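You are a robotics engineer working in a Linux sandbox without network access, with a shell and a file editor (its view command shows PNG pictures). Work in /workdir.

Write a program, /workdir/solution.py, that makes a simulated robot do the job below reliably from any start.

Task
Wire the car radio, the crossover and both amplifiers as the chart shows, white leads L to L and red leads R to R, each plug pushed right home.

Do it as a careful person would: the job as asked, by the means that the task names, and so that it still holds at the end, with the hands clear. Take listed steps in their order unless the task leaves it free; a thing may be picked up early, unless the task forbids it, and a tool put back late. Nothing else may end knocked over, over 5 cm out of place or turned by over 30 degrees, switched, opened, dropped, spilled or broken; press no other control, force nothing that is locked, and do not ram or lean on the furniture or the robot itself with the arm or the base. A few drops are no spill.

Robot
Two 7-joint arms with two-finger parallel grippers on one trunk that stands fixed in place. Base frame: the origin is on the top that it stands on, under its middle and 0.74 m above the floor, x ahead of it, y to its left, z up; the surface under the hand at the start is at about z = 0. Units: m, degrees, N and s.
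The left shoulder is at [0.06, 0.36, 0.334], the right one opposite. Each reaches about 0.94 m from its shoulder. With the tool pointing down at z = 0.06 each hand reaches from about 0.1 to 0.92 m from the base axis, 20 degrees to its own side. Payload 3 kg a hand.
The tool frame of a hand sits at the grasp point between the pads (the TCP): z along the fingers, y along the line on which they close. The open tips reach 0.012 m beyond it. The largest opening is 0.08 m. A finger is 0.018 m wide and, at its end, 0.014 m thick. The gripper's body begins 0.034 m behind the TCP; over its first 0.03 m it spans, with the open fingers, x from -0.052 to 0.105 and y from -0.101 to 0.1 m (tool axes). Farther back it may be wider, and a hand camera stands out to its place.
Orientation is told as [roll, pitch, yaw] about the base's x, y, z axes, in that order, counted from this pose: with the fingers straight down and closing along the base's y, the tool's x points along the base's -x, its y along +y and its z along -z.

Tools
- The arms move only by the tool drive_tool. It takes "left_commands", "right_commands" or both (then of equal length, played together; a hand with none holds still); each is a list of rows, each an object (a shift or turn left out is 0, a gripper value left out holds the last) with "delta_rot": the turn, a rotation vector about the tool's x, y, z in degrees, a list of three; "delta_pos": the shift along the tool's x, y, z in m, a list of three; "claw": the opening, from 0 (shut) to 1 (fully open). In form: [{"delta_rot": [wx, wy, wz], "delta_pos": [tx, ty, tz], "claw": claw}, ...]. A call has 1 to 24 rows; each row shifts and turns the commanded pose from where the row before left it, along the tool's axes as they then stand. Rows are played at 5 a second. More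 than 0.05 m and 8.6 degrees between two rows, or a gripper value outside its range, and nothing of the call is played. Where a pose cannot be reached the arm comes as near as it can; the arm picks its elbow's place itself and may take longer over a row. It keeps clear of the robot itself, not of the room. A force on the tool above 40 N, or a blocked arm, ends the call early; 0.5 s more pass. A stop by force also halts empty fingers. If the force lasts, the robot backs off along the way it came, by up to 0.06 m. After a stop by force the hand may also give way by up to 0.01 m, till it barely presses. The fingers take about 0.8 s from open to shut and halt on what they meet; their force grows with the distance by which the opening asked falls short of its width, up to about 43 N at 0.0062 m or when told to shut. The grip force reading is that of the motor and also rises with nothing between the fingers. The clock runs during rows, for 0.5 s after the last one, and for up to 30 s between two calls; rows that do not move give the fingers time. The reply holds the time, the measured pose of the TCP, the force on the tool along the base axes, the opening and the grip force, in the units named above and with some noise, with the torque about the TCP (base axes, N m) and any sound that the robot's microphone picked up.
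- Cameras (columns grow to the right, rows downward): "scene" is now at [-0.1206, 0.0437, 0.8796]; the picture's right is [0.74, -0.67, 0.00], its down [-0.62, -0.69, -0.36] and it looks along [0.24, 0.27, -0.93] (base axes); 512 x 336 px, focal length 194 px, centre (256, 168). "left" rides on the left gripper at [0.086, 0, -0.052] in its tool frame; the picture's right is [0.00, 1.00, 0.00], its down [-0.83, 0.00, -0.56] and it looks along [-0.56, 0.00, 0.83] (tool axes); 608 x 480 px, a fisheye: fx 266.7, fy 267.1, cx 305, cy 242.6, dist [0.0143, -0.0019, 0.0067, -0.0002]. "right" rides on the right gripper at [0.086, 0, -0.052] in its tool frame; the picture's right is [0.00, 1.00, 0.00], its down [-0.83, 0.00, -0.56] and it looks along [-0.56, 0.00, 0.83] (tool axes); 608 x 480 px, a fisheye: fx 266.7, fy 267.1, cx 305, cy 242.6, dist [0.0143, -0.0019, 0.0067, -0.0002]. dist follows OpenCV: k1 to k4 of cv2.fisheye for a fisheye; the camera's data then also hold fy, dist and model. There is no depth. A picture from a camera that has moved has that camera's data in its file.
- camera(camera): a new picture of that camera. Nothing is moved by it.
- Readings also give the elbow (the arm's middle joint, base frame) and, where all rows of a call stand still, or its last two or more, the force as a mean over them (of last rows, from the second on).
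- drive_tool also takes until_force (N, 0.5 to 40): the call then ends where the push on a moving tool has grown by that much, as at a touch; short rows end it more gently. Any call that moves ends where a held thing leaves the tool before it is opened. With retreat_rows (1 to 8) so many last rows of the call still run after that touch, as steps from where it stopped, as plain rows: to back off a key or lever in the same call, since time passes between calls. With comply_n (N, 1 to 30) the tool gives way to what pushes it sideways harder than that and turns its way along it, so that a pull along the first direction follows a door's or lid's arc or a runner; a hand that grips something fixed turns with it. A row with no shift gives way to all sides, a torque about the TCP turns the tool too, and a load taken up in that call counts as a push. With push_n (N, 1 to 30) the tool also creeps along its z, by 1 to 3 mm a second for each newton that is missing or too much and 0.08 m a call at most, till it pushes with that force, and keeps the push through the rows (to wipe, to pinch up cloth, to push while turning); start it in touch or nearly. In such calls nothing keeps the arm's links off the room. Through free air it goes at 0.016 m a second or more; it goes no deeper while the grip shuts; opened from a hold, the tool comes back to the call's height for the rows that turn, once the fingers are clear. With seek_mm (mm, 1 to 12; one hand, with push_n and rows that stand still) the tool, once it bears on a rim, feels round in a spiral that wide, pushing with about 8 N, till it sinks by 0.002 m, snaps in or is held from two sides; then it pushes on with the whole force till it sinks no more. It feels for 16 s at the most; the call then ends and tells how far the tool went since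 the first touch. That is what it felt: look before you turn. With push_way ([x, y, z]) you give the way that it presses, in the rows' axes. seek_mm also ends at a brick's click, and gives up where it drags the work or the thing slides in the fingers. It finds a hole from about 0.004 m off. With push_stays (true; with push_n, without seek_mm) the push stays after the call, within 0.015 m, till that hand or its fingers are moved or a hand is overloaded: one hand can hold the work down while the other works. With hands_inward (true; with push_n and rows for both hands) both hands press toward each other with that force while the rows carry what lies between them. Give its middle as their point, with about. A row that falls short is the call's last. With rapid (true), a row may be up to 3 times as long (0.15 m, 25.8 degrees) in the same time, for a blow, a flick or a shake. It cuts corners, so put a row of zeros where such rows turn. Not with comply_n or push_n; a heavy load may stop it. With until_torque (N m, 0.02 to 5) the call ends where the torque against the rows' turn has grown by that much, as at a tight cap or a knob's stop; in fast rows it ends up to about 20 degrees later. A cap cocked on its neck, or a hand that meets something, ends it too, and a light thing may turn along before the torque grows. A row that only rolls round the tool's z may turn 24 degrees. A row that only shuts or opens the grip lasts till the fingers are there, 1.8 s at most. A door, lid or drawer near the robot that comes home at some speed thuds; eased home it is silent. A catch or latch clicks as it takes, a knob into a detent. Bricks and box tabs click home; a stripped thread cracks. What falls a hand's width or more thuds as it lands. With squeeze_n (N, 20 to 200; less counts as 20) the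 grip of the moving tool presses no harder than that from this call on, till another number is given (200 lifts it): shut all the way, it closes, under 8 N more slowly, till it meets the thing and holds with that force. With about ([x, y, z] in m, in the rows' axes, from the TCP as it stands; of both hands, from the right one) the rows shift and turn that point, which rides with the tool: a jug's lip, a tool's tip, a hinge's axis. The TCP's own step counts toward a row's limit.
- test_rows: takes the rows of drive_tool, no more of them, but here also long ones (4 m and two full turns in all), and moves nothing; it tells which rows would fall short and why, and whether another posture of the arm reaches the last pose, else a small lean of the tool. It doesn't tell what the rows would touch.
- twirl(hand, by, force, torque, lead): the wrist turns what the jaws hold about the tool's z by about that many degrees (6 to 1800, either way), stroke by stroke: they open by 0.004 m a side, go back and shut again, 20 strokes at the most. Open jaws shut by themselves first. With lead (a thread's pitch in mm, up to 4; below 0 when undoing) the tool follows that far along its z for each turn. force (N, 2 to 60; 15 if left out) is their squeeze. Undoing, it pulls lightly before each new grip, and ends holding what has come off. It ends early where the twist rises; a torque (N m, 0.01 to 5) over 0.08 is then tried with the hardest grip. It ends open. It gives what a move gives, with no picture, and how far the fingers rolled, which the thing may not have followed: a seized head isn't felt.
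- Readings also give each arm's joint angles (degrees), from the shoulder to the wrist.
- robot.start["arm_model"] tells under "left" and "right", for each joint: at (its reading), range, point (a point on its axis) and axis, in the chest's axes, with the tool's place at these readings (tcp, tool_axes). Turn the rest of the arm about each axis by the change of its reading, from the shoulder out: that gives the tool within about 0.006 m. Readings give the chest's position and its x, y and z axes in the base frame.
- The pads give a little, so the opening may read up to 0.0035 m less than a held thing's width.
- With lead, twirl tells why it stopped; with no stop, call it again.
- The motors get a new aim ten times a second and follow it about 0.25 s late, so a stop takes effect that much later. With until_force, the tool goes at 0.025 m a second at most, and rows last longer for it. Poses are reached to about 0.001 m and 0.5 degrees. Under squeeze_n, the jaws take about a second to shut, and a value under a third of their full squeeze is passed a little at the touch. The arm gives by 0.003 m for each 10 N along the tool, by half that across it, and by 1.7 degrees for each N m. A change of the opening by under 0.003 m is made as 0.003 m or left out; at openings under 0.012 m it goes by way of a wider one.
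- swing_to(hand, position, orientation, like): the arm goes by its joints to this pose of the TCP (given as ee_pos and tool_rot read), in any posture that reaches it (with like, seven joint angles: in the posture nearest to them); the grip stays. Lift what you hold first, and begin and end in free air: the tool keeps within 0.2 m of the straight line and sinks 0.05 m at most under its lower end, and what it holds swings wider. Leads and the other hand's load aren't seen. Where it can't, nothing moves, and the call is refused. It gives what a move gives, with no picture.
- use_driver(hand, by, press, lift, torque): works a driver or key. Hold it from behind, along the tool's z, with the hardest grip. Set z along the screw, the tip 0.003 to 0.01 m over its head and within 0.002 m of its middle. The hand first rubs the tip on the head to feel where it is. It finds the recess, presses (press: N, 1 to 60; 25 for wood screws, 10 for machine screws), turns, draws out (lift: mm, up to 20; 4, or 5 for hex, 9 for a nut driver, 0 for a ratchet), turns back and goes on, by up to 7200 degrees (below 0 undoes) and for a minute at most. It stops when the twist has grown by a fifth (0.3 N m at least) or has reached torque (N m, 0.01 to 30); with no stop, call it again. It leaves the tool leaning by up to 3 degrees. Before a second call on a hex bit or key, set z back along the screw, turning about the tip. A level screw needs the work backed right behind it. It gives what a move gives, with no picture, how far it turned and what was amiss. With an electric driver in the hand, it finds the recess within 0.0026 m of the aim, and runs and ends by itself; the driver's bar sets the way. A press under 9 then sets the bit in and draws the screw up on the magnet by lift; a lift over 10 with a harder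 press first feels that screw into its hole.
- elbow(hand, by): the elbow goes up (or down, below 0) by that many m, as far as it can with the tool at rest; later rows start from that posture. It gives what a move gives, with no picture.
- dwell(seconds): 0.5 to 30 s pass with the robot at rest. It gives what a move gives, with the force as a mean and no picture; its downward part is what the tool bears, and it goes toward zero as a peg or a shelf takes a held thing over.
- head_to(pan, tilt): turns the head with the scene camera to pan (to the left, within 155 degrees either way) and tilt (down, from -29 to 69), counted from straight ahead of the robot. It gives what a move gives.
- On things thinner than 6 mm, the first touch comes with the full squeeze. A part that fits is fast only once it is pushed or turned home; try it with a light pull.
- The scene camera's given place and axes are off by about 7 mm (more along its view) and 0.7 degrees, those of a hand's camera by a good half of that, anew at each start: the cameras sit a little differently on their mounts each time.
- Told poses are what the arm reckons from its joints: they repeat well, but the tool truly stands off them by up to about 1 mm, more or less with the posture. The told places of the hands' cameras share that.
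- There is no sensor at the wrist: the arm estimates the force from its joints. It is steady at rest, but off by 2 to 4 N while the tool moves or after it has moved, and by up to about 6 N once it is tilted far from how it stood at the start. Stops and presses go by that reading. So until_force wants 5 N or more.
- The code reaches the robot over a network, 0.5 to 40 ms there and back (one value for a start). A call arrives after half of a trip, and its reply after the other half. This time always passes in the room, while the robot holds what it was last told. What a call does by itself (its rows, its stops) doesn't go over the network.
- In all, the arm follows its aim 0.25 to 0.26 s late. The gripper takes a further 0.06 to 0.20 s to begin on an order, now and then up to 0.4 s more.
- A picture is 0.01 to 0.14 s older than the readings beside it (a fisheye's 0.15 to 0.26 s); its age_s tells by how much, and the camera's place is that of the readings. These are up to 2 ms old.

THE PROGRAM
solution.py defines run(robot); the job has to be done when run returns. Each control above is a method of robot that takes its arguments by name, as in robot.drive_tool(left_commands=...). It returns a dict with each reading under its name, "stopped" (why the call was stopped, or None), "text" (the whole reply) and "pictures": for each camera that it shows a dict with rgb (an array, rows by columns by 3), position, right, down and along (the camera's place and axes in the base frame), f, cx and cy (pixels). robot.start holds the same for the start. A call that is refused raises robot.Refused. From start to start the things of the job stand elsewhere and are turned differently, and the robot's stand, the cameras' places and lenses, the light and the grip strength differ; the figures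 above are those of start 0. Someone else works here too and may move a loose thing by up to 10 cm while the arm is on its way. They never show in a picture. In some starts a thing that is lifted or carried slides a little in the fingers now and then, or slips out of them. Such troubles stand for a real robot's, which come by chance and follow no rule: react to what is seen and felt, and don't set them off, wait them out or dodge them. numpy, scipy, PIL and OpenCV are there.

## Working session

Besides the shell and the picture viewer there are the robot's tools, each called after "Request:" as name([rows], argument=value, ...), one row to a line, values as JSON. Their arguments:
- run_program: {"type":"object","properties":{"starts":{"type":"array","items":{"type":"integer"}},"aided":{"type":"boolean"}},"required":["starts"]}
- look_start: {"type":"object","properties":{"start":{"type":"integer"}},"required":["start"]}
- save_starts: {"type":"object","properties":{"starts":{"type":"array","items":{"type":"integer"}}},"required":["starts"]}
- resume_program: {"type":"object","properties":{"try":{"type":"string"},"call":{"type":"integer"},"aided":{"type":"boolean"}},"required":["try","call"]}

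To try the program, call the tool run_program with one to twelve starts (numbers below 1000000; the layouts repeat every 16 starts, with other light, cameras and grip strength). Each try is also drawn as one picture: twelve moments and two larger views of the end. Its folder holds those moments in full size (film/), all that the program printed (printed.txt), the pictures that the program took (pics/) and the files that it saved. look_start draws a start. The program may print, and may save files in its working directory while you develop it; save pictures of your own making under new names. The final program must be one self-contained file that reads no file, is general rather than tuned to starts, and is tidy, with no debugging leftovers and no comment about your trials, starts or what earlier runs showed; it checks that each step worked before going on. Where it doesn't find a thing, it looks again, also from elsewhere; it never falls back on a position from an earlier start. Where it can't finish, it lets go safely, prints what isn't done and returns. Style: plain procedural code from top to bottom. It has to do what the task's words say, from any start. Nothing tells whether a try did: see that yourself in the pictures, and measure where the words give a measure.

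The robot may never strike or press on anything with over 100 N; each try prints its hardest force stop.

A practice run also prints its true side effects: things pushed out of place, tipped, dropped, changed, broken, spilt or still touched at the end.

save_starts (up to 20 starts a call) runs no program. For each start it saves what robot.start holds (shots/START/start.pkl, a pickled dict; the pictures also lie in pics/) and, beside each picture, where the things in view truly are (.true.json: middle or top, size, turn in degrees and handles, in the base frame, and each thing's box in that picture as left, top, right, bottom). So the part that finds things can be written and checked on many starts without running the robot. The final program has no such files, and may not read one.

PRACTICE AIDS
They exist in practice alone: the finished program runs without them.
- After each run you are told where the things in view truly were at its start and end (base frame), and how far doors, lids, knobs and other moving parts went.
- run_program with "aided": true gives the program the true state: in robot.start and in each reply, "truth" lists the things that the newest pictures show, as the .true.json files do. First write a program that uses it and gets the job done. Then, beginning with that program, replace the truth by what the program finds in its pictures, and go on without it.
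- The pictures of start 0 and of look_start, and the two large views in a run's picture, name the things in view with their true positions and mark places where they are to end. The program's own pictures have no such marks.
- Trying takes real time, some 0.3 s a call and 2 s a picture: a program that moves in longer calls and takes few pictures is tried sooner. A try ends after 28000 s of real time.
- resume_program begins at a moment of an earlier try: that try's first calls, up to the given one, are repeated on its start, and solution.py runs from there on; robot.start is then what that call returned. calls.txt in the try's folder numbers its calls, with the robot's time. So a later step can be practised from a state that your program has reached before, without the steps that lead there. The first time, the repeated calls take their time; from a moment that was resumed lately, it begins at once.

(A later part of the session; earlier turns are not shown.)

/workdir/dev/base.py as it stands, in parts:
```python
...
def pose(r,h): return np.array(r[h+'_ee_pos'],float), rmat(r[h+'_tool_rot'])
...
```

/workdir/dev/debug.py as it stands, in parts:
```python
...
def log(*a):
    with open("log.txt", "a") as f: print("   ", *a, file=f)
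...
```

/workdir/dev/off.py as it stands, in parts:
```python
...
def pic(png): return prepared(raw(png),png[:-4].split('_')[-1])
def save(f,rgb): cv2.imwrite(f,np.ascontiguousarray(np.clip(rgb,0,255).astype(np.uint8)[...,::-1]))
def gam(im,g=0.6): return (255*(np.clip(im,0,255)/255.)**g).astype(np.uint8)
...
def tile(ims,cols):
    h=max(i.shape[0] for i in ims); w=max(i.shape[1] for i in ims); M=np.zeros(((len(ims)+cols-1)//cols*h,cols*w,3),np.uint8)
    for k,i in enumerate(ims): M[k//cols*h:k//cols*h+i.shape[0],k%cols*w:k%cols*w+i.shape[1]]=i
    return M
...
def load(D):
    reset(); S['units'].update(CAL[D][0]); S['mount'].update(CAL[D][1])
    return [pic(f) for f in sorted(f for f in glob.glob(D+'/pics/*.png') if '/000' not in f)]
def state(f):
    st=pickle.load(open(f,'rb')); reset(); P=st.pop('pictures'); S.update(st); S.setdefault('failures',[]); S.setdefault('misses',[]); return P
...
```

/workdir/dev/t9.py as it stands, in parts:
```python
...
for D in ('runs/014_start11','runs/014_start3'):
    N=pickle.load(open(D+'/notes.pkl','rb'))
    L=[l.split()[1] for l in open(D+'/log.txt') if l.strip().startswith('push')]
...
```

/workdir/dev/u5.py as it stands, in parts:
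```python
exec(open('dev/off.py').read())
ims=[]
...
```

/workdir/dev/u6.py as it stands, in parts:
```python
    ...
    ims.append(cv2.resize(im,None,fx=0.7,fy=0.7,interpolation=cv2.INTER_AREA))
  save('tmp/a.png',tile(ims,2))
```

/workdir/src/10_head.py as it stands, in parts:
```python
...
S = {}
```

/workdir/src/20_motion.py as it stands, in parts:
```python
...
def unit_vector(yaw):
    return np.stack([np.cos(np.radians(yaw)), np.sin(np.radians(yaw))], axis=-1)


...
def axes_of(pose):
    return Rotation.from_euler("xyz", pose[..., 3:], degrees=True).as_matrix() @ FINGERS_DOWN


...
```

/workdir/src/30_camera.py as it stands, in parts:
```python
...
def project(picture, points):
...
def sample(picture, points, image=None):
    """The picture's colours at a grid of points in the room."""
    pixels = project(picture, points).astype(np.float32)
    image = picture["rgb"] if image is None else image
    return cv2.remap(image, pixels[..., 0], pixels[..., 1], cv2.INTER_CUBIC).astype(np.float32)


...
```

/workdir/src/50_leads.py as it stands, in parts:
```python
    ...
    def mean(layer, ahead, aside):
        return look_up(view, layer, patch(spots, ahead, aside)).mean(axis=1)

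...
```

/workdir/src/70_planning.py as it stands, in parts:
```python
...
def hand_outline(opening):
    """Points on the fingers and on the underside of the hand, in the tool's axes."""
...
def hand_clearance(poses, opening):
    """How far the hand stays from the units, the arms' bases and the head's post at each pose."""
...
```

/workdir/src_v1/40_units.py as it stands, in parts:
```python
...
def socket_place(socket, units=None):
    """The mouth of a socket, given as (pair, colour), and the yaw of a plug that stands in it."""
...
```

```bash
cd /workdir && cat > dev/lg.sh <<'EOF'
#!/bin/bash
# compact log
grep -v "close score\|gaps\|took \|commanded pose is now the measured one$" $1/log.txt | sed -E 's/the commanded pose.*//; s/\(the readings are from after the stop\)//; s/ hand out of reach, approached as far as the arm can//; s/; another posture.*//; s/\.0([],])/\1/g; s/  +/ /g; s/the force on the tool //' | awk '/^ ?push/{ if ($0 ~ /\*/) next } {print}' | cut -c1-${2:-170}
EOF
chmod +x dev/lg.sh; dev/lg.sh runs/020_start2 | head -75
```

```text
1 t=54 c=44 in=0 left plug b0.00 [0.365, -0.002, 0.015, -105] [0, 0, 0, 5] cost 1.8 clear high/white [0.32, 0.08, -15] | w7/133 w19/133 w5/135 r10/144 r3/145 r5/144
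 no grip [-0. -0.0008 0.0101 0.4 -0.1 -0. ] 0.0214 stopped in row 4 (left hand): changed by as much as was asked; 
2 t=86 c=66 in=0 right cord b0.29 [0.258, 0.129, 0.012, 41.8] [0, 0, 0, 0] cost 2.3 clear high/white [0.24, 0.27, 11.8] | w7/172 w5/175 w19/172 r10/184 r4/185 r5/184
3 t=124 c=93 in=0 right plug b0.00 [0.338, -0.146, 0.014, 81] [-0.004, 0, 0, -2.5] cost 0.4 PLUG bass/red [0.36, -0.35, 0.12] | w5/165 w9/163 w6/163 r4/186 r3/186 r9/186
4 t=182 c=136 in=1 left plug b0.00 [0.291, -0.175, 0.012, -111] [0, 180, 0, 0] cost 0.3 PLUG low/red [0.36, -0.03, -179.99] | w9/182 w5/185 w8/182 r5/162 r12/162 r5/168
5 t=240 c=177 in=2 left plug b0.00 [0.25, -0.068, 0.012, -70.8] [0, 0, 0, 0] cost 0.2 PLUG high/red [0.36, 0.06, 0.01] | w5/182 w12/179 w8/179 r6/201 r12/181 r6/181
6 t=291 c=218 in=3 left plug b0.00 [0.206, -0.083, 0.012, -73.2] [0, 0, 0, 0] cost 0.3 PLUG treble/red [0.36, -0.16, -0.01] | w5/181 w6/180 w12/180 r6/221 r7/160 r11/160
7 t=346 c=260 in=4 right cord b0.07 [0.324, 0.238, 0.014, 91.8] [0, 180, -12, 0] cost 3.1 shift radio/red [0.15, 0.23, 121.8] | w12/178 w5/182 w9/178 r6/220 r8/198 r12/19
 no grip [ 0.001 -0.0003 0.0028 -1. -0.3 -0.1 ] 0.0157 None
8 t=378 c=282 in=4 right cord b0.09 [0.32, 0.26, 0.014, 76.8] [0, 165, -12, 0] cost 3.5 shift radio/red [0.12, 0.05, 166.8] | w9/183 w5/184 w6/183 r6/223 r8/221 r10/221
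 ! call 287 t=385.6 drive_tool stopped in row 4 (right hand): passed its limit at 40 N ; the commande
9 t=409 c=304 in=4 right cord b0.04 [0.325, 0.21, 0.014, 73.8] [0, 165, 9, 0] cost 3.2 shift radio/red [0.17, 0.07, 133.8] | w6/183 w9/183 w5/184 r6/224 r8/221 r9/221
 no grip [ 0.0011 0.0007 0.0017 -0.3 -0.3 0.3 ] 0.0157 None
10 t=441 c=325 in=4 right cord b0.11 [0.318, 0.28, 0.014, 127] [0, 210, 9, 0] cost 3.7 shift radio/red [0.11, 0.1, 187] | w5/184 w9/183 w6/183 r6/224 r8/222 r8/222
11 t=485 c=352 in=4 left plug b0.00 [0.258, 0.048, 0.012, -111] [0, 0, 0, 0] cost 0.1 PLUG high/white [0.36, 0.09, 0.01] | w5/94 w5/28 w80/28 r6/208 r8/206 r4/206
 push -24.3:0 -22.5:0 -21.7:2 -21.6:7 -21.5:12
 seek None [ 7.1 0.8 -6.8] 
 push -20.0:5 -20.0:10
 seek None [ 5.8 -0.9 6.1] 
 push -21.1:6 -20.8:10
 seek None [ 7.1 -0.4 -3.4] stopped in row 3 (left hand): it sank and bears again, or is held from two sides; 
 push -19.7:3 -19.6:10
12 t=606 c=418 in=4 right plug b0.00 [0.268, 0.201, 0.012, -6] [0, 0, 0, 0] cost 0.9 PLUG radio/red [0.36, 0.3, -0.07] | w80/94 w5/94 w5/94 r6/208 r8/206 r4/206
 push -25.3:0 -23.2:0 -21.8:0 -20.8:3 -19.7:3 -19.5:8 -19.3:12
 seek None [ 9.3 -0.3 -0.6] stopped in row 3 (right hand): it sank and bears again, or is held from two sides; 
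 push -17.2:3 -17.2:7 -16.8:11
 seek None [ 9.6 -0.3 -6.9] stopped in row 3 (right hand): it sank and bears again, or is held from two sides; 
 push -16.9:3 -16.9:7 -16.5:10
 seek None [ 9.8 -0.3 1.8] stopped in row 3 (right hand): it sank and bears again, or is held from two sides; 
 push -16.7:3 -16.6:7 -16.5:11
13 t=697 c=485 in=4 left plug b0.00 [0.303, 0.191, 0.012, -12] [0, 0, 0, 0] cost 0.3 PLUG radio/red [0.36, 0.3, -0.07] | w6/159 w14/159 w5/159 r6/204 r8/203 r8/203
14 t=753 c=528 in=5 left plug b0.00 [0.193, 0.092, 0.012, -32.8] [-0.004, 20, 0, 0] cost 1.5 PLUG in/red [0.36, 0.14, 0.01] | w5/182 w7/180 w11/180 r6/228 r8/226 r5/226
15 t=804 c=569 in=6 left cord b0.04 [0.267, 0.078, 0.012, -117.8] [0, 0, 0, 0] cost 1.7 shift high/white [0.16, 0.05, -27.8] | w11/181 w6/181 w5/183 r6/244 r8/242 r9/242
16 t=844 c=595 in=6 right cord b0.09 [0.19, 0.151, 0.012, -12.2] [0, 0, 0, 0] cost 2.5 shift treble/white [0.15, 0.13, 17.8] | w12/159 w8/159 w5/161 r7/250 r8/250 r8/262
17 t=884 c=622 in=6 left cord b0.04 [0.185, 0.027, 0.012, -72.8] [0, 0, 0, 0] cost 1.6 shift treble/white [0.17, 0.06, -42.8] | w5/164 w6/164 w9/164 r6/254 r9/254 r8/262
18 t=922 c=650 in=6 right plug b0.00 [0.219, 0.089, 0.012, 114] [0, 180, 0, 0] cost 0.4 PLUG high/white [0.36, 0.09, 180.01] | w10/69 w5/94 w80/69 r6/229 r8/229 r10/260
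19 t=979 c=692 in=7 left plug b0.00 [0.182, 0.022, 0.012, -97.8] [0, 0, 0, 0] cost 0.5 PLUG treble/white [0.36, -0.13, -0.01] | w10/143 w5/164 w6/143 r6/264 r8/261 r9/261
 push -24.5:0 -22.2:0 -20.2:0 -20.2:4 -20.2:8 -20.1:13
 seek None [ 8.2 -0.4 3.5] stopped in row 3 (left hand): it sank and bears again, or is held from two sides; 
 push -18.1:4 -17.9:7 -17.9:13
 seek None [ 8.1 -0.2 -1.2] stopped in row 3 (left hand): it sank and bears again, or is held from two sides; 
 push -18.1:3 -17.7:8 -17.7:13
 seek None [6.6 4.6 1. ] 
 push -19.6:5 -19.6:9 -19.5:14
20 t=1091 c=761 in=7 right plug b0.00 [0.183, 0.016, 0.012, 88.2] [0, 180, 0, 0] cost 0.6 PLUG treble/white [0.36, -0.13, 179.99] | w12/178 w8/178 w5/181 r6/190 r8/190 r8
 push -25.6:0 -24.8:4 -24.8:9 -24.7:15
 seek None [ 4.2 -0.7 3.7] stopped in row 3 (right hand): it sank and bears again, or is held from two sides; 
 push -22.4:3 -22.4:9 -22.3:15
 seek None [ 4.2 -0.8 -1.1] stopped in row 3 (right hand): it sank and bears again, or is held from two sides; 
 push -22.5:2 -22.3:8 -22.2:14
 seek None [ 2.9 5.2 -0.4] 
 push -24.3:2 -24.2:7 -24.1:13
21 t=1196 c=825 in=7 right cord b0.12 [0.151, 0.081, 0.012, 251] [0, 0, 0, 0] cost 2.2 shift treble/white [0.22, 0.21, 251] | w13/160 w5/160 w6/160 r6/235 r8/235 r8/262
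22 t=1247 c=854 in=7 right plug b0.00 [0.21, 0.097, 0.012, 88.2] [0, 180, 0, 0] cost 0.8 PLUG treble/white [0.36, -0.13, 179.99] | w10/162 w5/164 w6/162 r6/262 r7/262 r9/
 push -25.8:2 -25.8:4 -25.8:10
 seek None [ 2.9 -0.7 2.9] stopped in row 3 (right hand): it sank and bears again, or is held from two sides; 
 push -23.5:2 -23.5:8 -23.3:13
 seek None [ 3.8 -0.2 -1.9] stopped in row 3 (right hand): it sank and bears again, or is held from two sides; 
 push -23.5:4 -23.2:9 -23.4:15
 seek None [ 3.3 -0.7 6.7] stopped in row 3 (right hand): it sank and bears again, or is held from two sides; 
 push -23.5:3 -23.3:8 -23.2:14
23 t=1355 c=919 in=7 right plug b0.00 [0.263, 0.32, 0.012, 72] [0, 0, 0, 0] cost 1.8 PLUG treble/white [0.36, -0.13, -0.01] | w80/74 w5/94 w6/74 r6/254 r8/254 r8/263
 no grip [-0.0003 0.0001 0.0001 0.2 -0.1 -0.2 ] 0.0031 None
24 t=1389 c=942 in=7 left plug b0.00 [0.145, 0.023, 0.012, -131.2] [0, -10, 0, 0] cost 0.9 PLUG treble/white [0.36, -0.13, -0.01] | w11/162 w6/162 w6/162 r6/265 r8/263 r8
 push -25.4:0 -23.6:0 -21.3:0 -20.8:3 -20.8:7 -20.7:11
 seek None [8.6 0.3 4. ] stopped in row 3 (left hand): it sank and bears again, or is held from two sides; 
 push -18.5:4 -18.3:8 -18.3:13
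 seek None [ 8.3 -0.5 -1. ] stopped in row 3 (left hand): it sank and bears again, or is held from two sides; 
 push -18.7:3 -18.4:8 -18.4:13
 seek None [ 8.6 -0.1 7.7] 
 push -18.3:2 -18.3:7 -18.2:12
25 t=1511 c=1012 in=7 right plug b0.00 [0.142, 0.017, 0.012, 223] [0, -20, 0, 0] cost 1.8 shift treble/white [0.2, 0.06, 223] | w11/179 w8/179 w5/183 r6/223 r8/223 r9/262
26 t=1556 c=1040 in=7 left plug b0.00 [0.203, 0.038, 0.012, -88.2] [0, 0, 0, 0] cost 1.2 PLUG treble/white [0.36, -0.13, -0.01] | w11/161 w5/163 w7/161 r6/264 r8/263 r8/2
 ! call 1045 t=1563.8 drive_tool stopped in row 4 (left hand): passed its limit at 40 N ; the commanded
 push -25.2:0 -22.5:0 -22.0:4 -21.9:7 -21.9:12
```

```bash
cd /workdir && cat > dev/notes.py <<'EOF'
exec(open('dev/off.py').read())
# notes.py dir rounds...
D=sys.argv[1]; N=pickle.load(open(D+'/notes.pkl','rb')); want=[int(a) for a in sys.argv[2:]]; ims=[]
for p,hold,socket,units,rnd in N:
    if want and rnd not in want: continue
    S['units']=units; pose=p['pose']; A=axes_of(pose); mouth,yaw=socket_place(socket); fw=np.array([*unit_vector(yaw),0])
    mid=pose[:3]+A@hold['place']; tip=mid+0.025*fw
    c=project(p,mid+0.015*fw); x0,y0=int(c[0])-60,int(c[1])-75
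    im=gam(cv2.resize(np.pad(p['rgb'],((100,100),(100,100),(0,0)))[y0+100:y0+250,x0+100:x0+220],None,fx=2.6,fy=2.6,interpolation=cv2.INTER_CUBIC),0.7).copy()
    for q,col in ((tip,(0,255,0)),(mouth,(0,255,255)),(mid,(0,0,255))):
        cv2.circle(im,tuple(np.round((project(p,q)-[x0,y0]+0.5)*2.6-0.5).astype(int).tolist()),2,col,-1)
    cv2.putText(im,'%d %s %s'%(rnd,socket[0],'rev' if hold['reverse'] else ''),(3,18),0,0.6,(255,255,0),2); ims.append(im)
save('tmp/a.png',tile(ims,5))
EOF
python3 dev/notes.py runs/020_start2 3 4 5 11 12 13 14 18 19 20 22 24 26 6 27; sed -n '130,138p' runs/020_start12/calls.txt | cut -c1-260
```

```text
130 215.9 s drive_tool
131 216.9 s dwell
132 216.9 s camera
133 218.5 s drive_tool
134 220.1 s drive_tool
135 222.3 s drive_tool
136 226.4 s drive_tool
137 230.0 s drive_tool
138 230.7 s drive_tool
```

View /workdir/tmp/a.png

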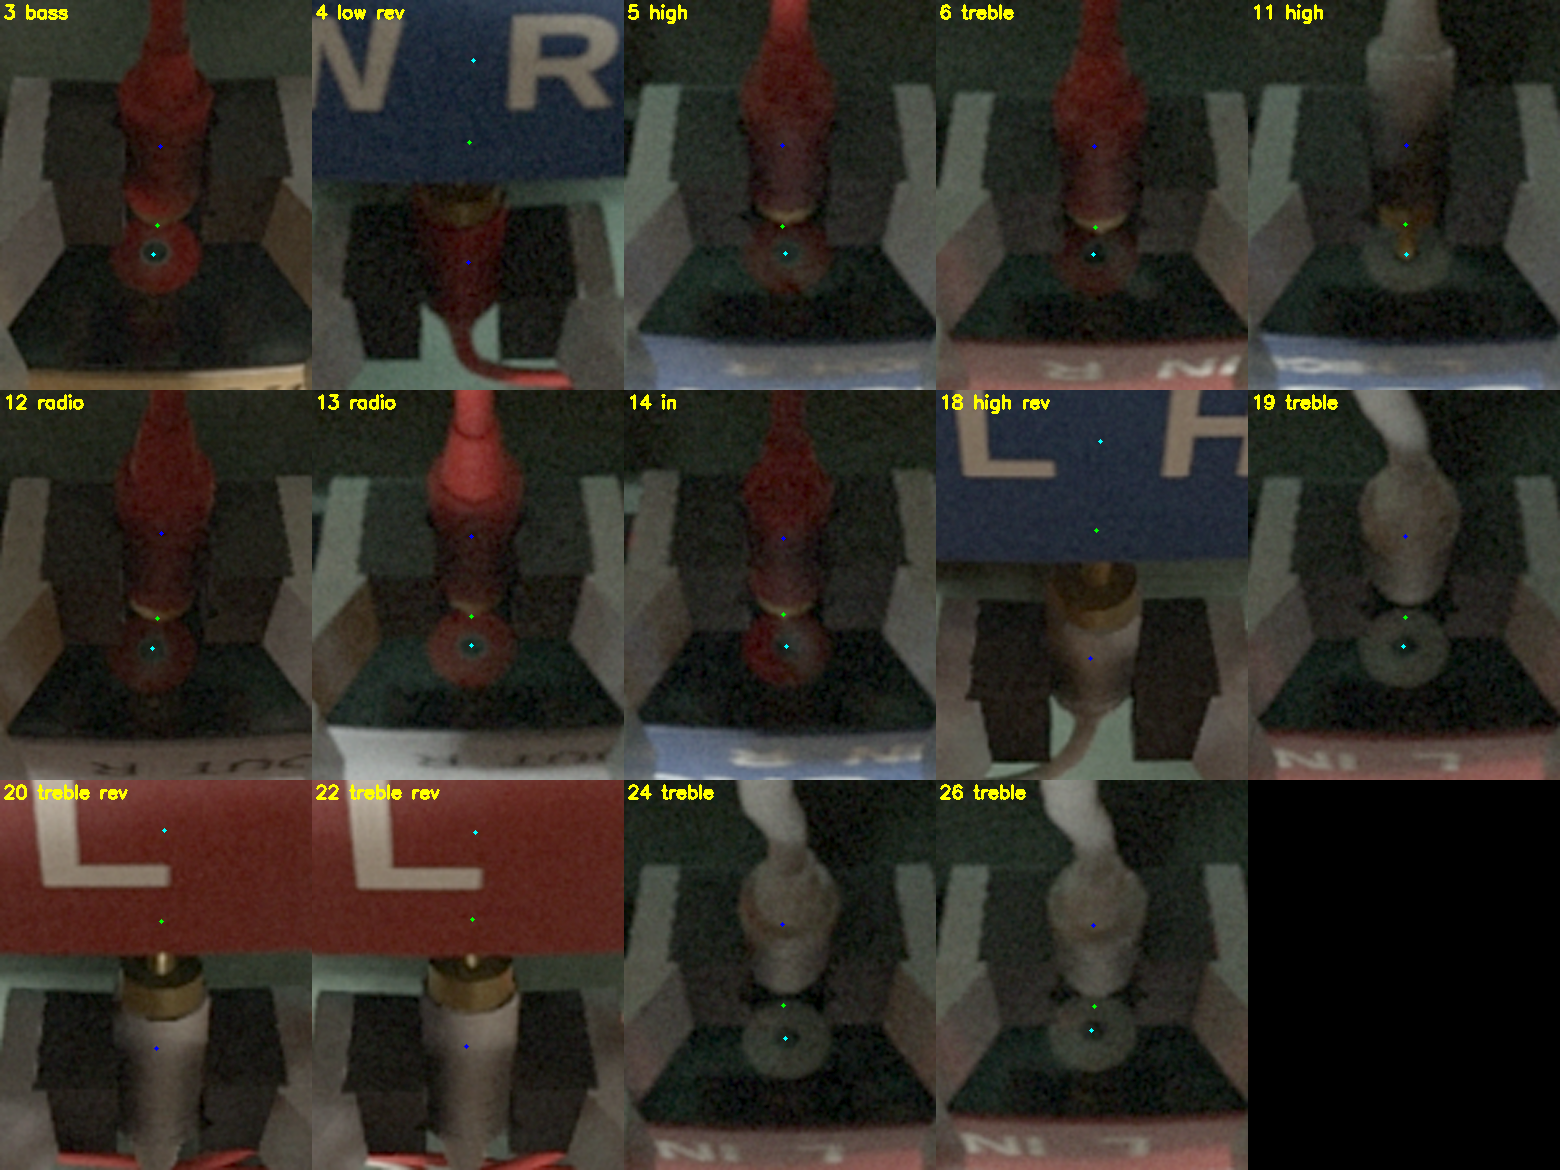

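```bash
cd /workdir && cat > /tmp/q.py <<'EOF'
exec(open('dev/off.py').read())
np.set_printoptions(suppress=True,precision=4,linewidth=200)
state('runs/020_start2/state08.pkl'); print(S['units'])
for p,o in (([0.32,0.26,0.014,0,-12,76.8],0.016),([0.365,-0.002,0.015,5,0,-105],0.022),([0.203,0.038,0.012,0,0,-88],0.022)):
    p=np.array([p]); print(hand_clearance(p,o)); pts=p[0,:3]+hand_outline(o)@axes_of(p)[0].T
    k=pts[:,0]>0.395; print(pts[k][np.argsort(pts[k][:,2])][:3])
EOF
python3 /tmp/q.py; grep -h "40 N" runs/020_*/log.txt | cut -c1-90; for s in 5 7; do grep -B3 "40 N" runs/020_start$s/log.txt | grep "t=.* c=" | cut -c1-150; done; python3 -c "
import json,glob
f=sorted(glob.glob('/workdir/shots/*/pics/*.true.json'))[0]
d=json.load(open(f)); print(json.dumps(d)[:900])"
```

```text
{'radio': array([ 0.3996,  0.3141, -0.0734]), 'crossover': array([0.3996, 0.0741, 0.0051]), 'treble': array([ 0.3996, -0.146 , -0.0057]), 'bass': array([ 0.3998, -0.336 ,  0.1218])}
[0.0006]
[[0.3978 0.2124 0.0427]
 [0.4118 0.2091 0.0427]
 [0.4093 0.1985 0.0506]]
[0.0019]
[[ 0.3956 -0.0009  0.0356]
 [ 0.3956  0.0126  0.0514]
 [ 0.3981 -0.0016  0.0519]]
[0.0352]
[]
      ! call 134 t=220.1 drive_tool stopped in row 4 (left hand): the force on the tool pa
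      ! call 137 t=230.0 drive_tool stopped in row 16 (left hand): the force on the tool p
    carry ended stopped in row 16 (left hand): the force on the tool passed its limit at 4
      ! call 287 t=385.6 drive_tool stopped in row 4 (right hand): the force on the tool p
    no grip [-0.0002  0.0002  0.0043 -1.1     0.     -0.    ] 0.0157 stopped in row 4 (rig
      ! call 1045 t=1563.8 drive_tool stopped in row 4 (left hand): the force on the tool 
      ! call 1968 t=3049.8 drive_tool stopped in row 4 (right hand): the force on the tool
      ! call 287 t=454.9 drive_tool stopped in row 3 (left hand): the force on the tool pa
    seek None [11.6 -2.2 -1.2] stopped in row 3 (left hand): the force on the tool passed 
      ! call 561 t=894.0 drive_tool stopped in row 4 (left hand): the force on the tool pa
      ! call 710 t=1106.3 drive_tool stopped in row 4 (left hand): the force on the tool p
      ! call 1138 t=1692.8 drive_tool stopped in row 1 (left hand): the force on the tool 
    no grip [-0.0002  0.0006 -0.0006 -0.1    -0.1     0.3   ] 0.0195 stopped in row 1 (lef
      ! call 252 t=369.4 drive_tool stopped in row 16 (left hand): the force on the tool p
    carry ended stopped in row 16 (left hand): the force on the tool passed its limit at 4
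      ! call 683 t=1029.1 drive_tool stopped in row 4 (right hand): the force on the tool 
    no grip [-0.      0.0003  0.0028  0.4    -0.2     0.2   ] 0.0159 stopped in row 4 (rig
10 t=878 c=555 in=1 left plug b0.00 [0.29, 0.118, 0.012, -210.0] [0.0, 180.0, 0.0, 0.0] cost 1.6 shift radio/white [0.28, 0.12, -180.0] | w11/108 w5/1
14 t=1100 c=705 in=1 left plug b0.00 [0.303, 0.104, 0.012, -12.0] [0.0, 0.0, 0.0, 0.0] cost 1.1 shift radio/white [0.32, 0.12, -12.0] | w12/87 w6/113 
30 t=1685 c=1132 in=1 left plug b0.00 [0.279, 0.017, 0.012, -33.0] [0.0, 0.0, 0.0, 0.0] cost 1.1 shift radio/white [0.26, 0.02, -3.0] | w14/85 w6/113 
8 t=345 c=244 in=2 left cord b0.22 [0.327, 0.674, 0.012, -125.4] [0.0, 0.0, 0.0, 0.0] cost 2.8 shift in/white [0.13, 0.7, -65.4] | w4/181 w7/178 w13/1
21 t=1017 c=678 in=4 right cord b0.07 [0.353, -0.0, 0.012, -10.8] [0.0, 15.0, 0.0, 0.0] cost 2.3 shift bass/white [0.26, -0.0, 79.2] | w8/223 w8/186 w
{"time_s": 0.0, "things": [{"name": "white audio lead", "centre": [0.225, 0.588, 0.003], "corners": [[0.207, 0.681, 0.002], [0.206, 0.479, 0.006], [0.25, 0.481, 0.006], [0.238, 0.68, 0.002]], "top_z": 0.006, "box": [336, 21, 491, 92]}, {"name": "white plug", "centre": [0.207, 0.458, 0.006], "size": [0.012, 0.012, 0.046], "yaw": -9.0, "tilt": 90, "foot_top_z": [0.0, 0.012], "box": [300, 26, 339, 37]}, {"name": "white plug", "centre": [0.251, 0.46, 0.006], "size": [0.012, 0.012, 0.046], "yaw": -10.0, "tilt": 90, "foot_top_z": [0.0, 0.012], "box": [302, 59, 340, 71]}, {"name": "red audio lead", "centre": [0.36, 0.463, 0.003], "corners": [[0.329, 0.552, 0.002], [0.348, 0.357, 0.006], [0.392, 0.355, 0.006], [0.37, 0.554, 0.002]], "top_z": 0.006, "box": [242, 122, 398, 175]}, {"name": "red plug", "centre": [0.347, 0.336, 0.006], "size": [0.012, 0.012, 0.046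], "yaw": -176.0, "tilt": 90, "foot_t
```

View /workdir/runs/020_start12/film.png

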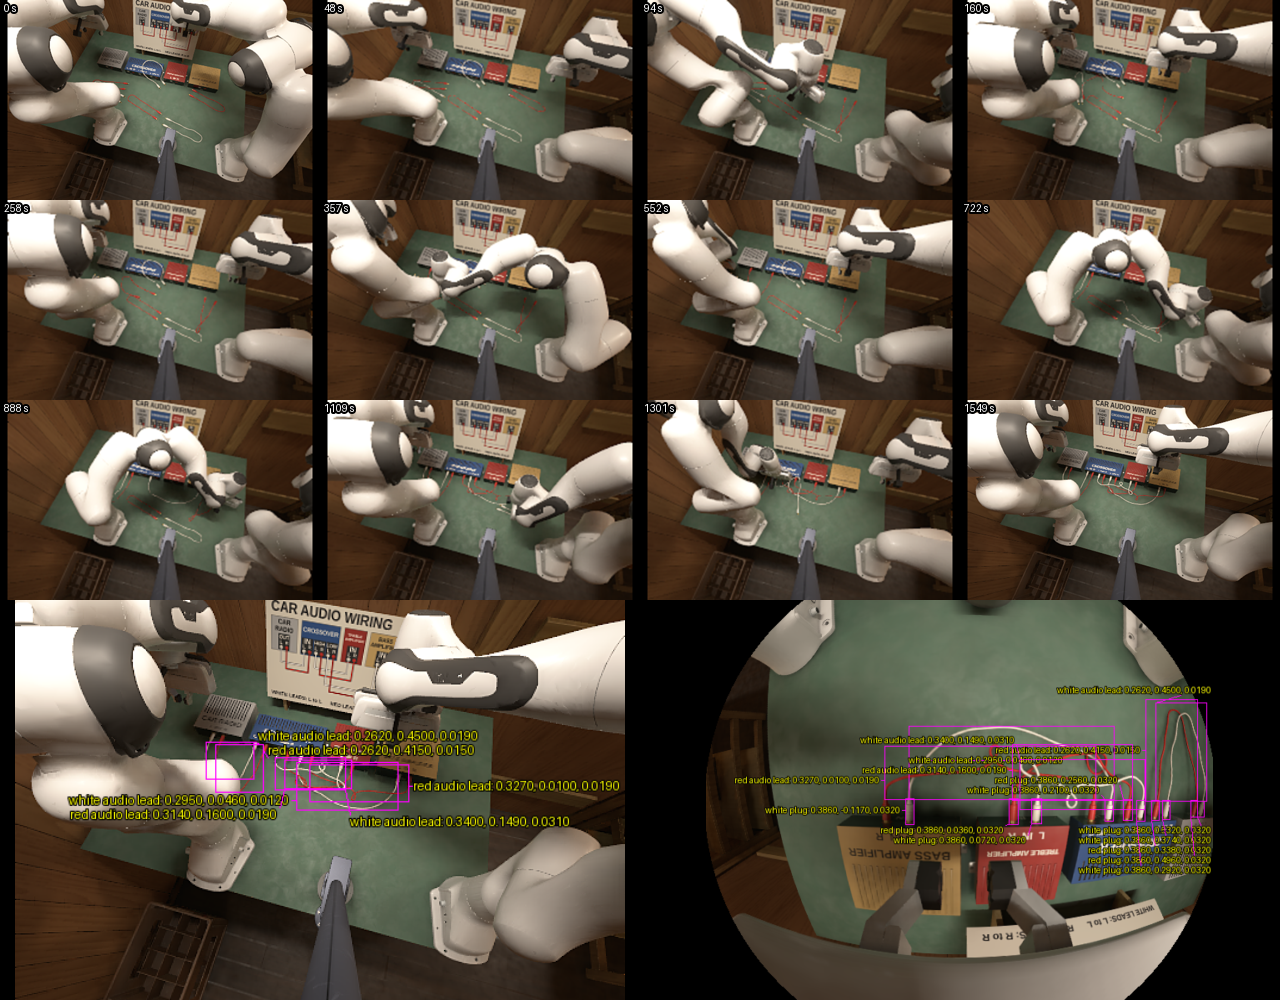

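```bash
cd /workdir && cat > /tmp/q.py <<'EOF'
exec(open('dev/off.py').read())
best=[]
for f in sorted(glob.glob('runs/020_start12/pics/*left.png')):
    p=json.load(open(f[:-4]+'.json')); best.append((p['position'][1],p['position'][2],f))
best.sort(); print(best[-6:])
ims=[gam(cv2.imread(b[2])[...,::-1],0.6) for b in (best[-1],[b for b in best if b[1]>0.25][-1])]
save('tmp/a.png',tile(ims,2))
EOF
python3 /tmp/q.py; dev/lg.sh runs/020_start5 150 | grep -v "^ *seek\|^ *push" | head -48
```

```text
[(0.5212, 0.3386, 'runs/020_start12/pics/730_left.png'), (0.5337, 0.0915, 'runs/020_start12/pics/452_left.png'), (0.5466, 0.1436, 'runs/020_start12/pics/445_left.png'), (0.5681, 0.1396, 'runs/020_start12/pics/159_left.png'), (0.6258, 0.1388, 'runs/020_start12/pics/377_left.png'), (0.639, 0.143, 'runs/020_start12/pics/403_left.png')]
1 t=55 c=45 in=0 right cord b0.25 [0.359, 0.188, 0.012, 7] [0, 0, 0, 0] cost 2.9 shift high/white [0.25, 0.19, 7] | w6/137 w6/137 w16/137 r4/148 r6/14
2 t=98 c=72 in=0 right plug b0.00 [0.172, 0.164, 0.012, 84] [0, 180, 0, 0] cost 0.4 PLUG in/white [0.36, 0.17, 180.09] | w5/94 w5/94 w80/94 r4/170 r4/
3 t=152 c=113 in=1 right plug b0.00 [0.221, 0.13, 0.012, 55.8] [0, 180, 0, 0] cost 0.5 PLUG radio/white [0.36, 0.33, 179.92] | w10/69 w5/94 w80/69 r4/
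4 t=253 c=177 in=1 left plug b0.00 [0.226, 0.125, 0.014, -85.2] [0, 0, 12, 0] cost 0.5 PLUG radio/white [0.36, 0.33, -0.08] | w11/108 w5/114 w80/108 r
5 t=375 c=244 in=1 left plug b0.00 [0.23, 0.122, 0.014, -76.8] [0, 0, 12, 0] cost 1.4 PLUG radio/white [0.36, 0.33, -0.08] | w10/109 w5/114 w80/109 r4
 ! call 287 t=454.9 drive_tool stopped in row 3 (left hand): passed its limit at 40 N ; the commanded
6 t=491 c=314 in=1 right plug b0.00 [0.231, 0.125, 0.012, 108] [0, 180, 0, 0] cost 1.4 PLUG radio/white [0.36, 0.33, 179.92] | w12/107 w6/113 w80/107 
7 t=606 c=383 in=1 right plug b0.00 [0.239, 0.121, 0.012, 122.8] [0, 190, 0, 0] cost 1.9 shift radio/white [0.24, 0.12, 182.8] | w10/89 w5/114 w80/89 
8 t=643 c=408 in=1 left plug b0.00 [0.28, 0.117, 0.012, -30] [0, 0, 0, 0] cost 1.0 PLUG radio/white [0.36, 0.33, -0.08] | w12/87 w5/114 w80/87 r4/190 
9 t=755 c=482 in=1 right plug b0.00 [0.286, 0.118, 0.012, -27] [0, 0, 0, 0] cost 1.3 PLUG radio/white [0.36, 0.33, -0.08] | w11/108 w5/114 w80/108 r4/
10 t=878 c=555 in=1 left plug b0.00 [0.29, 0.118, 0.012, -210] [0, 180, 0, 0] cost 1.6 shift radio/white [0.28, 0.12, -180] | w11/108 w5/114 w80/108 r
 ! call 561 t=894.0 drive_tool stopped in row 4 (left hand): passed its limit at 40 N ; the commanded
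11 t=923 c=582 in=1 left plug b0.00 [0.294, 0.118, 0.012, -1.2] [0, 0, 0, 0] cost 1.8 shift radio/white [0.32, 0.12, -1.2] | w12/107 w5/114 w80/107 r4
12 t=950 c=608 in=1 left plug b0.00 [0.316, 0.12, 0.012, -10.2] [0, 0, 0, 0] cost 1.5 PLUG radio/white [0.36, 0.33, -0.08] | w11/88 w6/113 w80/88 r4/1
13 t=1068 c=680 in=1 right plug b0.00 [0.317, 0.122, 0.012, -2.4] [0, 0, 0, 0] cost 1.1 shift radio/white [0.3, 0.1, -2.4] | w11/108 w5/114 w80/108 r4
14 t=1100 c=705 in=1 left plug b0.00 [0.303, 0.104, 0.012, -12] [0, 0, 0, 0] cost 1.1 shift radio/white [0.32, 0.12, -12] | w12/87 w6/113 w80/87 r3/19
 ! call 710 t=1106.3 drive_tool stopped in row 4 (left hand): passed its limit at 40 N ; the commanded
15 t=1137 c=733 in=1 right plug b0.00 [0.317, 0.127, 0.012, -16.8] [0, 0, 0, 0] cost 1.4 shift radio/white [0.3, 0.11, -16.8] | w11/88 w5/114 w80/88 r
16 t=1172 c=759 in=1 right cord b0.14 [0.198, 0.144, 0.013, 258.093] [0, 0, 0, 0] cost 1.8 shift radio/white [0.2, 0.15, 258.09] | w11/88 w6/113 w80/8
17 t=1218 c=787 in=1 right plug b0.00 [0.318, 0.121, 0.012, 164.4] [0, 180, 0, 0] cost 1.8 shift radio/white [0.3, 0.1, 164.4] | w11/88 w5/114 w80/88 
18 t=1248 c=810 in=1 left plug b0.00 [0.305, 0.1, 0.012, -199.2] [0, 180, 0, 0] cost 1.5 shift radio/white [0.28, 0.1, -199.2] | w10/89 w5/114 w80/89 
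19 t=1294 c=838 in=1 left plug b0.00 [0.288, 0.097, 0.013, -24] [0, 0, 0, 0] cost 1.1 shift radio/white [0.3, 0.1, 6] | w12/87 w6/113 w80/87 r4/189 r4
20 t=1328 c=864 in=1 right cord b0.09 [0.225, 0.091, 0.012, -1.907] [0, 0, 0, 0] cost 1.6 shift radio/white [0.2, 0.09, -1.91] | w12/87 w5/114 w80/87 
21 t=1367 c=892 in=1 left plug b0.00 [0.287, 0.083, 0.012, -202.8] [0, 180, 0, 0] cost 1.5 shift radio/white [0.3, 0.08, -172.8] | w10/89 w5/114 w80/8
22 t=1407 c=919 in=1 left plug b0.00 [0.309, 0.084, 0.012, -1.2] [0, 0, 0, 0] cost 1.1 shift radio/white [0.28, 0.08, -1.2] | w12/87 w5/114 w80/87 r4/
 carry ended stopped in row 4 (left hand): the held thing left the tool; 
23 t=1438 c=945 in=1 left plug b0.00 [0.324, 0.091, 0.012, 3] [0, 0, 0, 0] cost 1.1 shift radio/white [0.3, 0.11, 3] | w13/86 w6/113 w80/86 r4/189 r4/
24 t=1473 c=973 in=1 right cord b0.09 [0.212, 0.109, 0.012, -2] [0, 0, 0, 0] cost 1.6 shift radio/white [0.22, 0.09, -2] | w11/88 w5/114 w80/88 r4/189
25 t=1510 c=1000 in=1 left plug b0.00 [0.299, 0.079, 0.012, -18] [0, 0, 0, 0] cost 1.7 shift radio/white [0.28, 0.06, -18] | w11/88 w5/114 w80/88 r4/1
26 t=1544 c=1026 in=1 left plug b0.00 [0.283, 0.062, 0.012, -24.6] [0, 0, 0, 0] cost 1.1 shift radio/white [0.26, 0.04, -24.6] | w13/86 w5/114 w80/86 
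27 t=1577 c=1053 in=1 left plug b0.00 [0.263, 0.045, 0.012, -42] [0, 0, 0, 0] cost 1.1 shift radio/white [0.28, 0.05, -12] | w11/88 w5/114 w80/88 r5/1
28 t=1609 c=1078 in=1 left plug b0.00 [0.283, 0.049, 0.012, -207] [0, 180, 0, 0] cost 1.6 shift radio/white [0.28, 0.03, -177] | w12/87 w6/113 w80/87 
29 t=1652 c=1105 in=1 left plug b0.00 [0.288, 0.034, 0.012, -27] [0, 0, 0, 0] cost 1.1 shift radio/white [0.28, 0.01, 3] | w13/86 w6/113 w80/86 r4/190
30 t=1685 c=1132 in=1 left plug b0.00 [0.279, 0.017, 0.012, -33] [0, 0, 0, 0] cost 1.1 shift radio/white [0.26, 0.02, -3] | w14/85 w6/113 w80/85 r4/18
 ! call 1138 t=1692.8 drive_tool stopped in row 1 (left hand): passed its limit at 40 N ; the commanded
31 t=1714 c=1154 in=1 left cord b0.10 [0.195, 0.057, 0.012, -55.8] [0, 0, 0, 0] cost 1.7 shift radio/white [0.18, 0.04, -55.8] | w11/108 w6/113 w80/10
32 t=1752 c=1180 in=1 left plug b0.00 [0.243, -0.009, 0.012, -51] [0, 0, 0, 0] cost 1.6 shift radio/white [0.24, -0.01, -201] | w62/37 w6/110 w80/37 r
33 t=1799 c=1207 in=1 left plug b0.00 [0.239, -0.007, 0.012, -124.8] [0, 0, 0, 0] cost 1.6 shift radio/white [0.24, -0.01, -4.8] | w40/79 w5/114 w80/7
 carry ended stopped in row 5 (left hand): the held thing left the tool; 
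34 t=1832 c=1230 in=1 left plug b0.00 [0.276, 0.019, 0.012, -97.8] [0, 0, 0, 0] cost 2.0 shift radio/white [0.28, 0.02, -37.8] | w16/83 w6/113 w80/83 
35 t=1866 c=1255 in=1 left plug b0.00 [0.288, 0.028, 0.014, -87] [-0.004, 0, 0, -2.5] cost 1.8 shift radio/white [0.28, 0.02, -27] | w16/83 w6/113 w80
36 t=1900 c=1280 in=1 left plug b0.00 [0.293, 0.028, 0.012, -76.2] [0, 0, 0, 0] cost 1.8 shift radio/white [0.28, 0.03, -46.2] | w13/106 w5/114 w80/10
37 t=1933 c=1305 in=1 left cord b0.12 [0.215, 0.094, 0.012, -52.8] [0, 0, 0, 0] cost 2.2 shift radio/white [0.17, 0.05, -22.8] | w16/103 w5/114 w80/10
38 t=1971 c=1331 in=1 left plug b0.00 [0.187, 0.031, 0.012, -145.8] [0, 0, 0, 0] cost 1.3 shift radio/white [0.2, 0.03, -25.8] | w28/71 w6/113 w80/71 
 carry ended stopped in row 6 (left hand): the held thing left the tool; 
39 t=2005 c=1355 in=1 left plug b0.00 [0.226, 0.053, 0.012, -100.8] [0, 0, 0, 0] cost 1.5 shift radio/white [0.22, 0.05, -250.8] | w52/47 w5/114 w80/4
40 t=2050 c=1383 in=1 left plug b0.00 [0.214, 0.037, 0.012, -142.2] [0, 0, 0, 0] cost 1.3 shift radio/white [0.22, 0.04, -82.2] | w27/72 w6/113 w80/72
41 t=2085 c=1407 in=1 left plug b0.00 [0.225, 0.034, 0.012, -120] [0, 0, 0, 0] cost 1.8 shift radio/white [0.22, 0.03, -240] | w53/46 w5/114 w80/46 r5
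```

View /workdir/tmp/a.png

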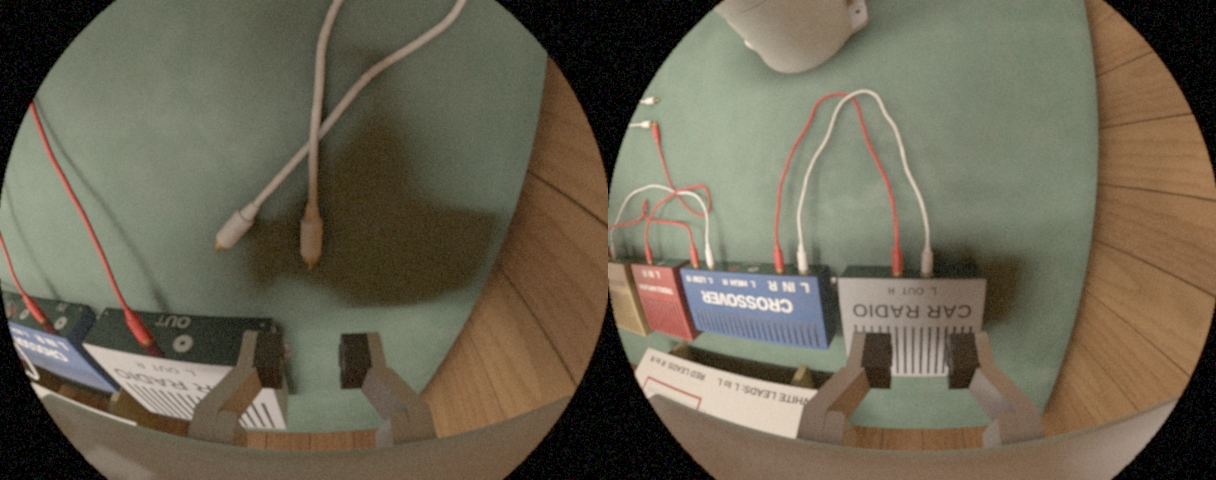

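```bash
cd /workdir && cat > /tmp/q.py <<'EOF'
exec(open('dev/off.py').read())
state('runs/020_start12/state10.pkl')
P=[pic('runs/020_start12/pics/%s_left.png'%n) for n in ('403','730','159')]
for yw in np.arange(0.77,0.90,0.01):
    xs,zs=np.meshgrid(np.arange(0.12,0.42,0.001),np.arange(0.04,0.10,0.002)); g=np.stack([xs,np.full(xs.shape,yw),zs],-1)
    L=[np.log(sample(p,g).mean((0,2))+3) for p in P]; L=[l-cv2.GaussianBlur(l[None],(0,0),8)[0] for l in L]
    print('%.2f'%yw,np.corrcoef(L).round(2)[0,1:])
EOF
python3 /tmp/q.py; python3 dev/notes.py runs/020_start5 2 3 4 5 6 8 9 12;  dev/lg.sh runs/020_start5 100 | sed -n '3,22p'; grep took runs/020_start5/log.txt | sed -n '2,12p'
```

```text
0.77 [-0.08 -0.02]
0.78 [-0.13  0.14]
0.79 [-0.11  0.  ]
0.80 [ 0.59 -0.  ]
0.81 [0.05 0.  ]
0.82 [-0.22 -0.  ]
0.83 [-0.09 -0.  ]
0.84 [0.04  nan]
0.85 [-0.03   nan]
0.86 [-0.03   nan]
0.87 [0.01  nan]
0.88 [0.05  nan]
0.89 [0.01  nan]
3 t=152 c=113 in=1 right plug b0.00 [0.221, 0.13, 0.012, 55.8] [0, 180, 0, 0] cost 0.5 PLUG radio/wh
 push -26.2:5 -24.8:6 -23.6:9 -23.5:12 -23.2:15
 seek None [ 5.4 -0.3 2.4] stopped in row 3 (right hand): it sank and bears again, or is held from t
 push -21.0:4 -21.0:8 -20.9:12
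 seek None [ 6.2 -0.9 -2.4] stopped in row 3 (right hand): it sank and bears again, or is held from 
 push -20.2:4 -20.2:8 -20.1:12
 seek None [ 2.1 -0.1 6.6] 
 push -24.3:3 -24.2:7 -24.2:12
4 t=253 c=177 in=1 left plug b0.00 [0.226, 0.125, 0.014, -85.2] [0, 0, 12, 0] cost 0.5 PLUG radio/wh
 push -24.3:0 -22.2:0 -20.5:1 -20.5:5 -20.4:10
 seek None [ 8.2 -0.7 3.7] stopped in row 3 (left hand): it sank and bears again, or is held from tw
 push -17.6:2 -17.5:7 -17.4:13
 seek None [10.9 -0.8 5.2] 
 push -15.2:4 -14.9:9 -14.7:12
 seek None [ 9.2 -1.7 5.5] 
 push -16.7:4 -16.5:10
5 t=375 c=244 in=1 left plug b0.00 [0.23, 0.122, 0.014, -76.8] [0, 0, 12, 0] cost 1.4 PLUG radio/whi
 push -23.1:0 -20.9:0 -19.2:2 -19.2:8 -19.1:11
 seek None [ 8.8 -1. 4.5] stopped in row 3 (left hand): it sank and bears again, or is held from two
 push -16.3:3 -15.7:9 -15.6:14 -15.5:19
    took plug moved by [1.1 1.4 0.  1.2] 0.0109
    took plug moved by [2.2 1.7 0.  1.2] 0.0109
    took plug moved by [ 0.  -2.   0.   1.8] 0.0109
    took plug moved by [ 0.7 -2.   0.   0.6] 0.0105
    took plug moved by [0.4 3.4 0.  6. ] 0.0109
    took plug moved by [-0.1  2.7  0.   8.4] 0.0109
    took plug moved by [ 2.4 -1.1  0.  11.4] 0.0109
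    took plug moved by [ 4.6 -0.7  0.   8.4] 0.0109
    took plug moved by [-3.9  3.9  0.   4.8] 0.0109
    took plug moved by [4.3 0.3 0.  3.6] 0.0109
    took plug moved by [ 3.1  1.   0.  12.6] 0.0109
numpy/lib/_function_base_impl.py:3065: RuntimeWarning: invalid value encountered in divide
  c /= stddev[:, None]
numpy/lib/_function_base_impl.py:3066: RuntimeWarning: invalid value encountered in divide
  c /= stddev[None, :]
```

View /workdir/tmp/a.png

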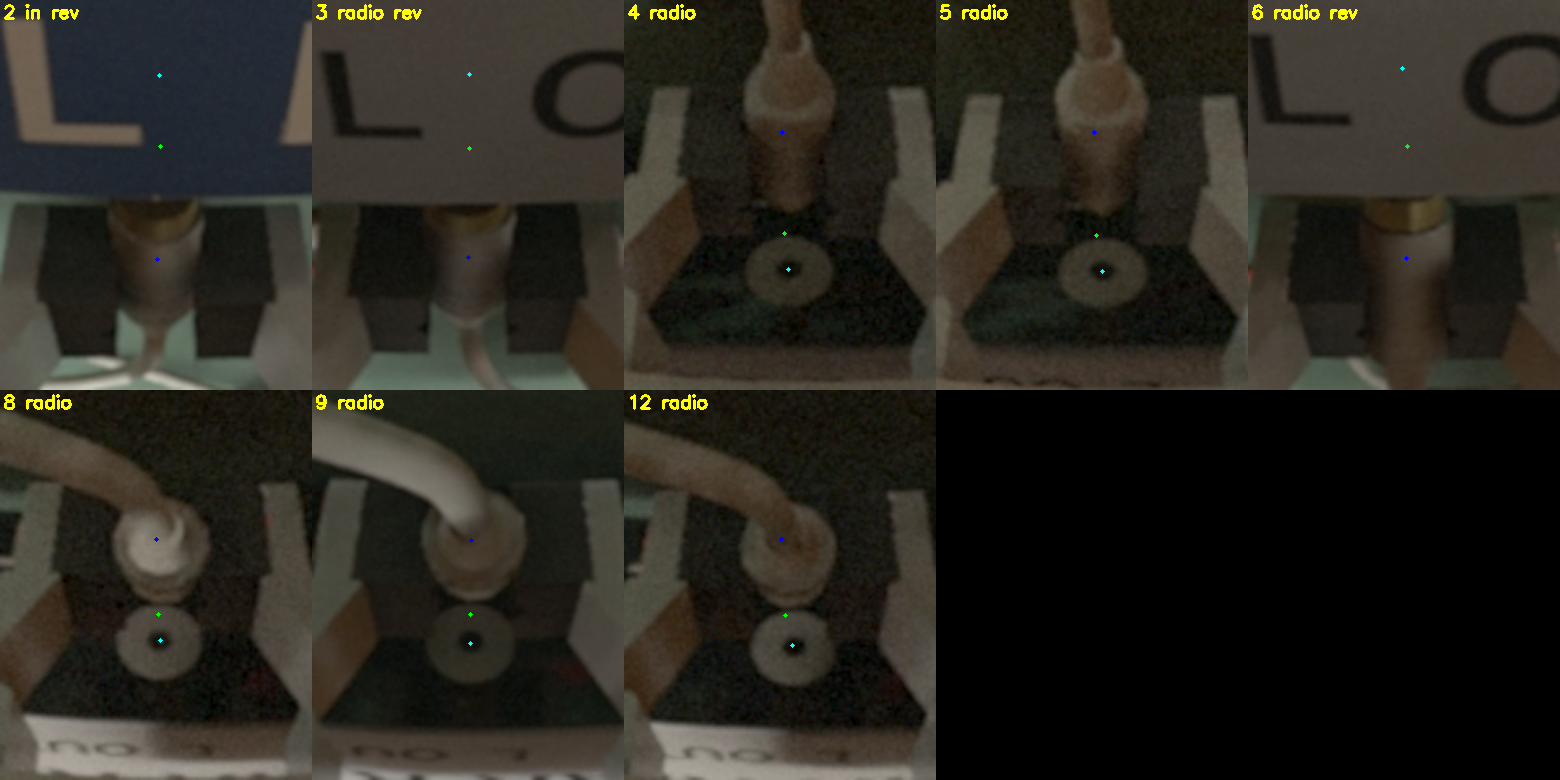

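```bash
cd /workdir && cat > /tmp/q.py <<'EOF'
exec(open('dev/off.py').read())
ims=[]
for r in (2,3,8,12):
    P=state('runs/020_start5/state%02d.pkl'%r)
    for p in P[:4]:
        c=project(p,np.array([0.27,0.18,0.0])).astype(int)
        im=np.pad(p['rgb'],((200,200),(200,200),(0,0)))[c[1]+200-110:c[1]+200+130,c[0]+200-120:c[0]+200+140]
        ims.append(gam(cv2.resize(im,None,fx=1.4,fy=1.4,interpolation=cv2.INTER_CUBIC),0.6))
save('tmp/a.png',tile(ims,4))
EOF
python3 /tmp/q.py
```

```text
(no output)
```

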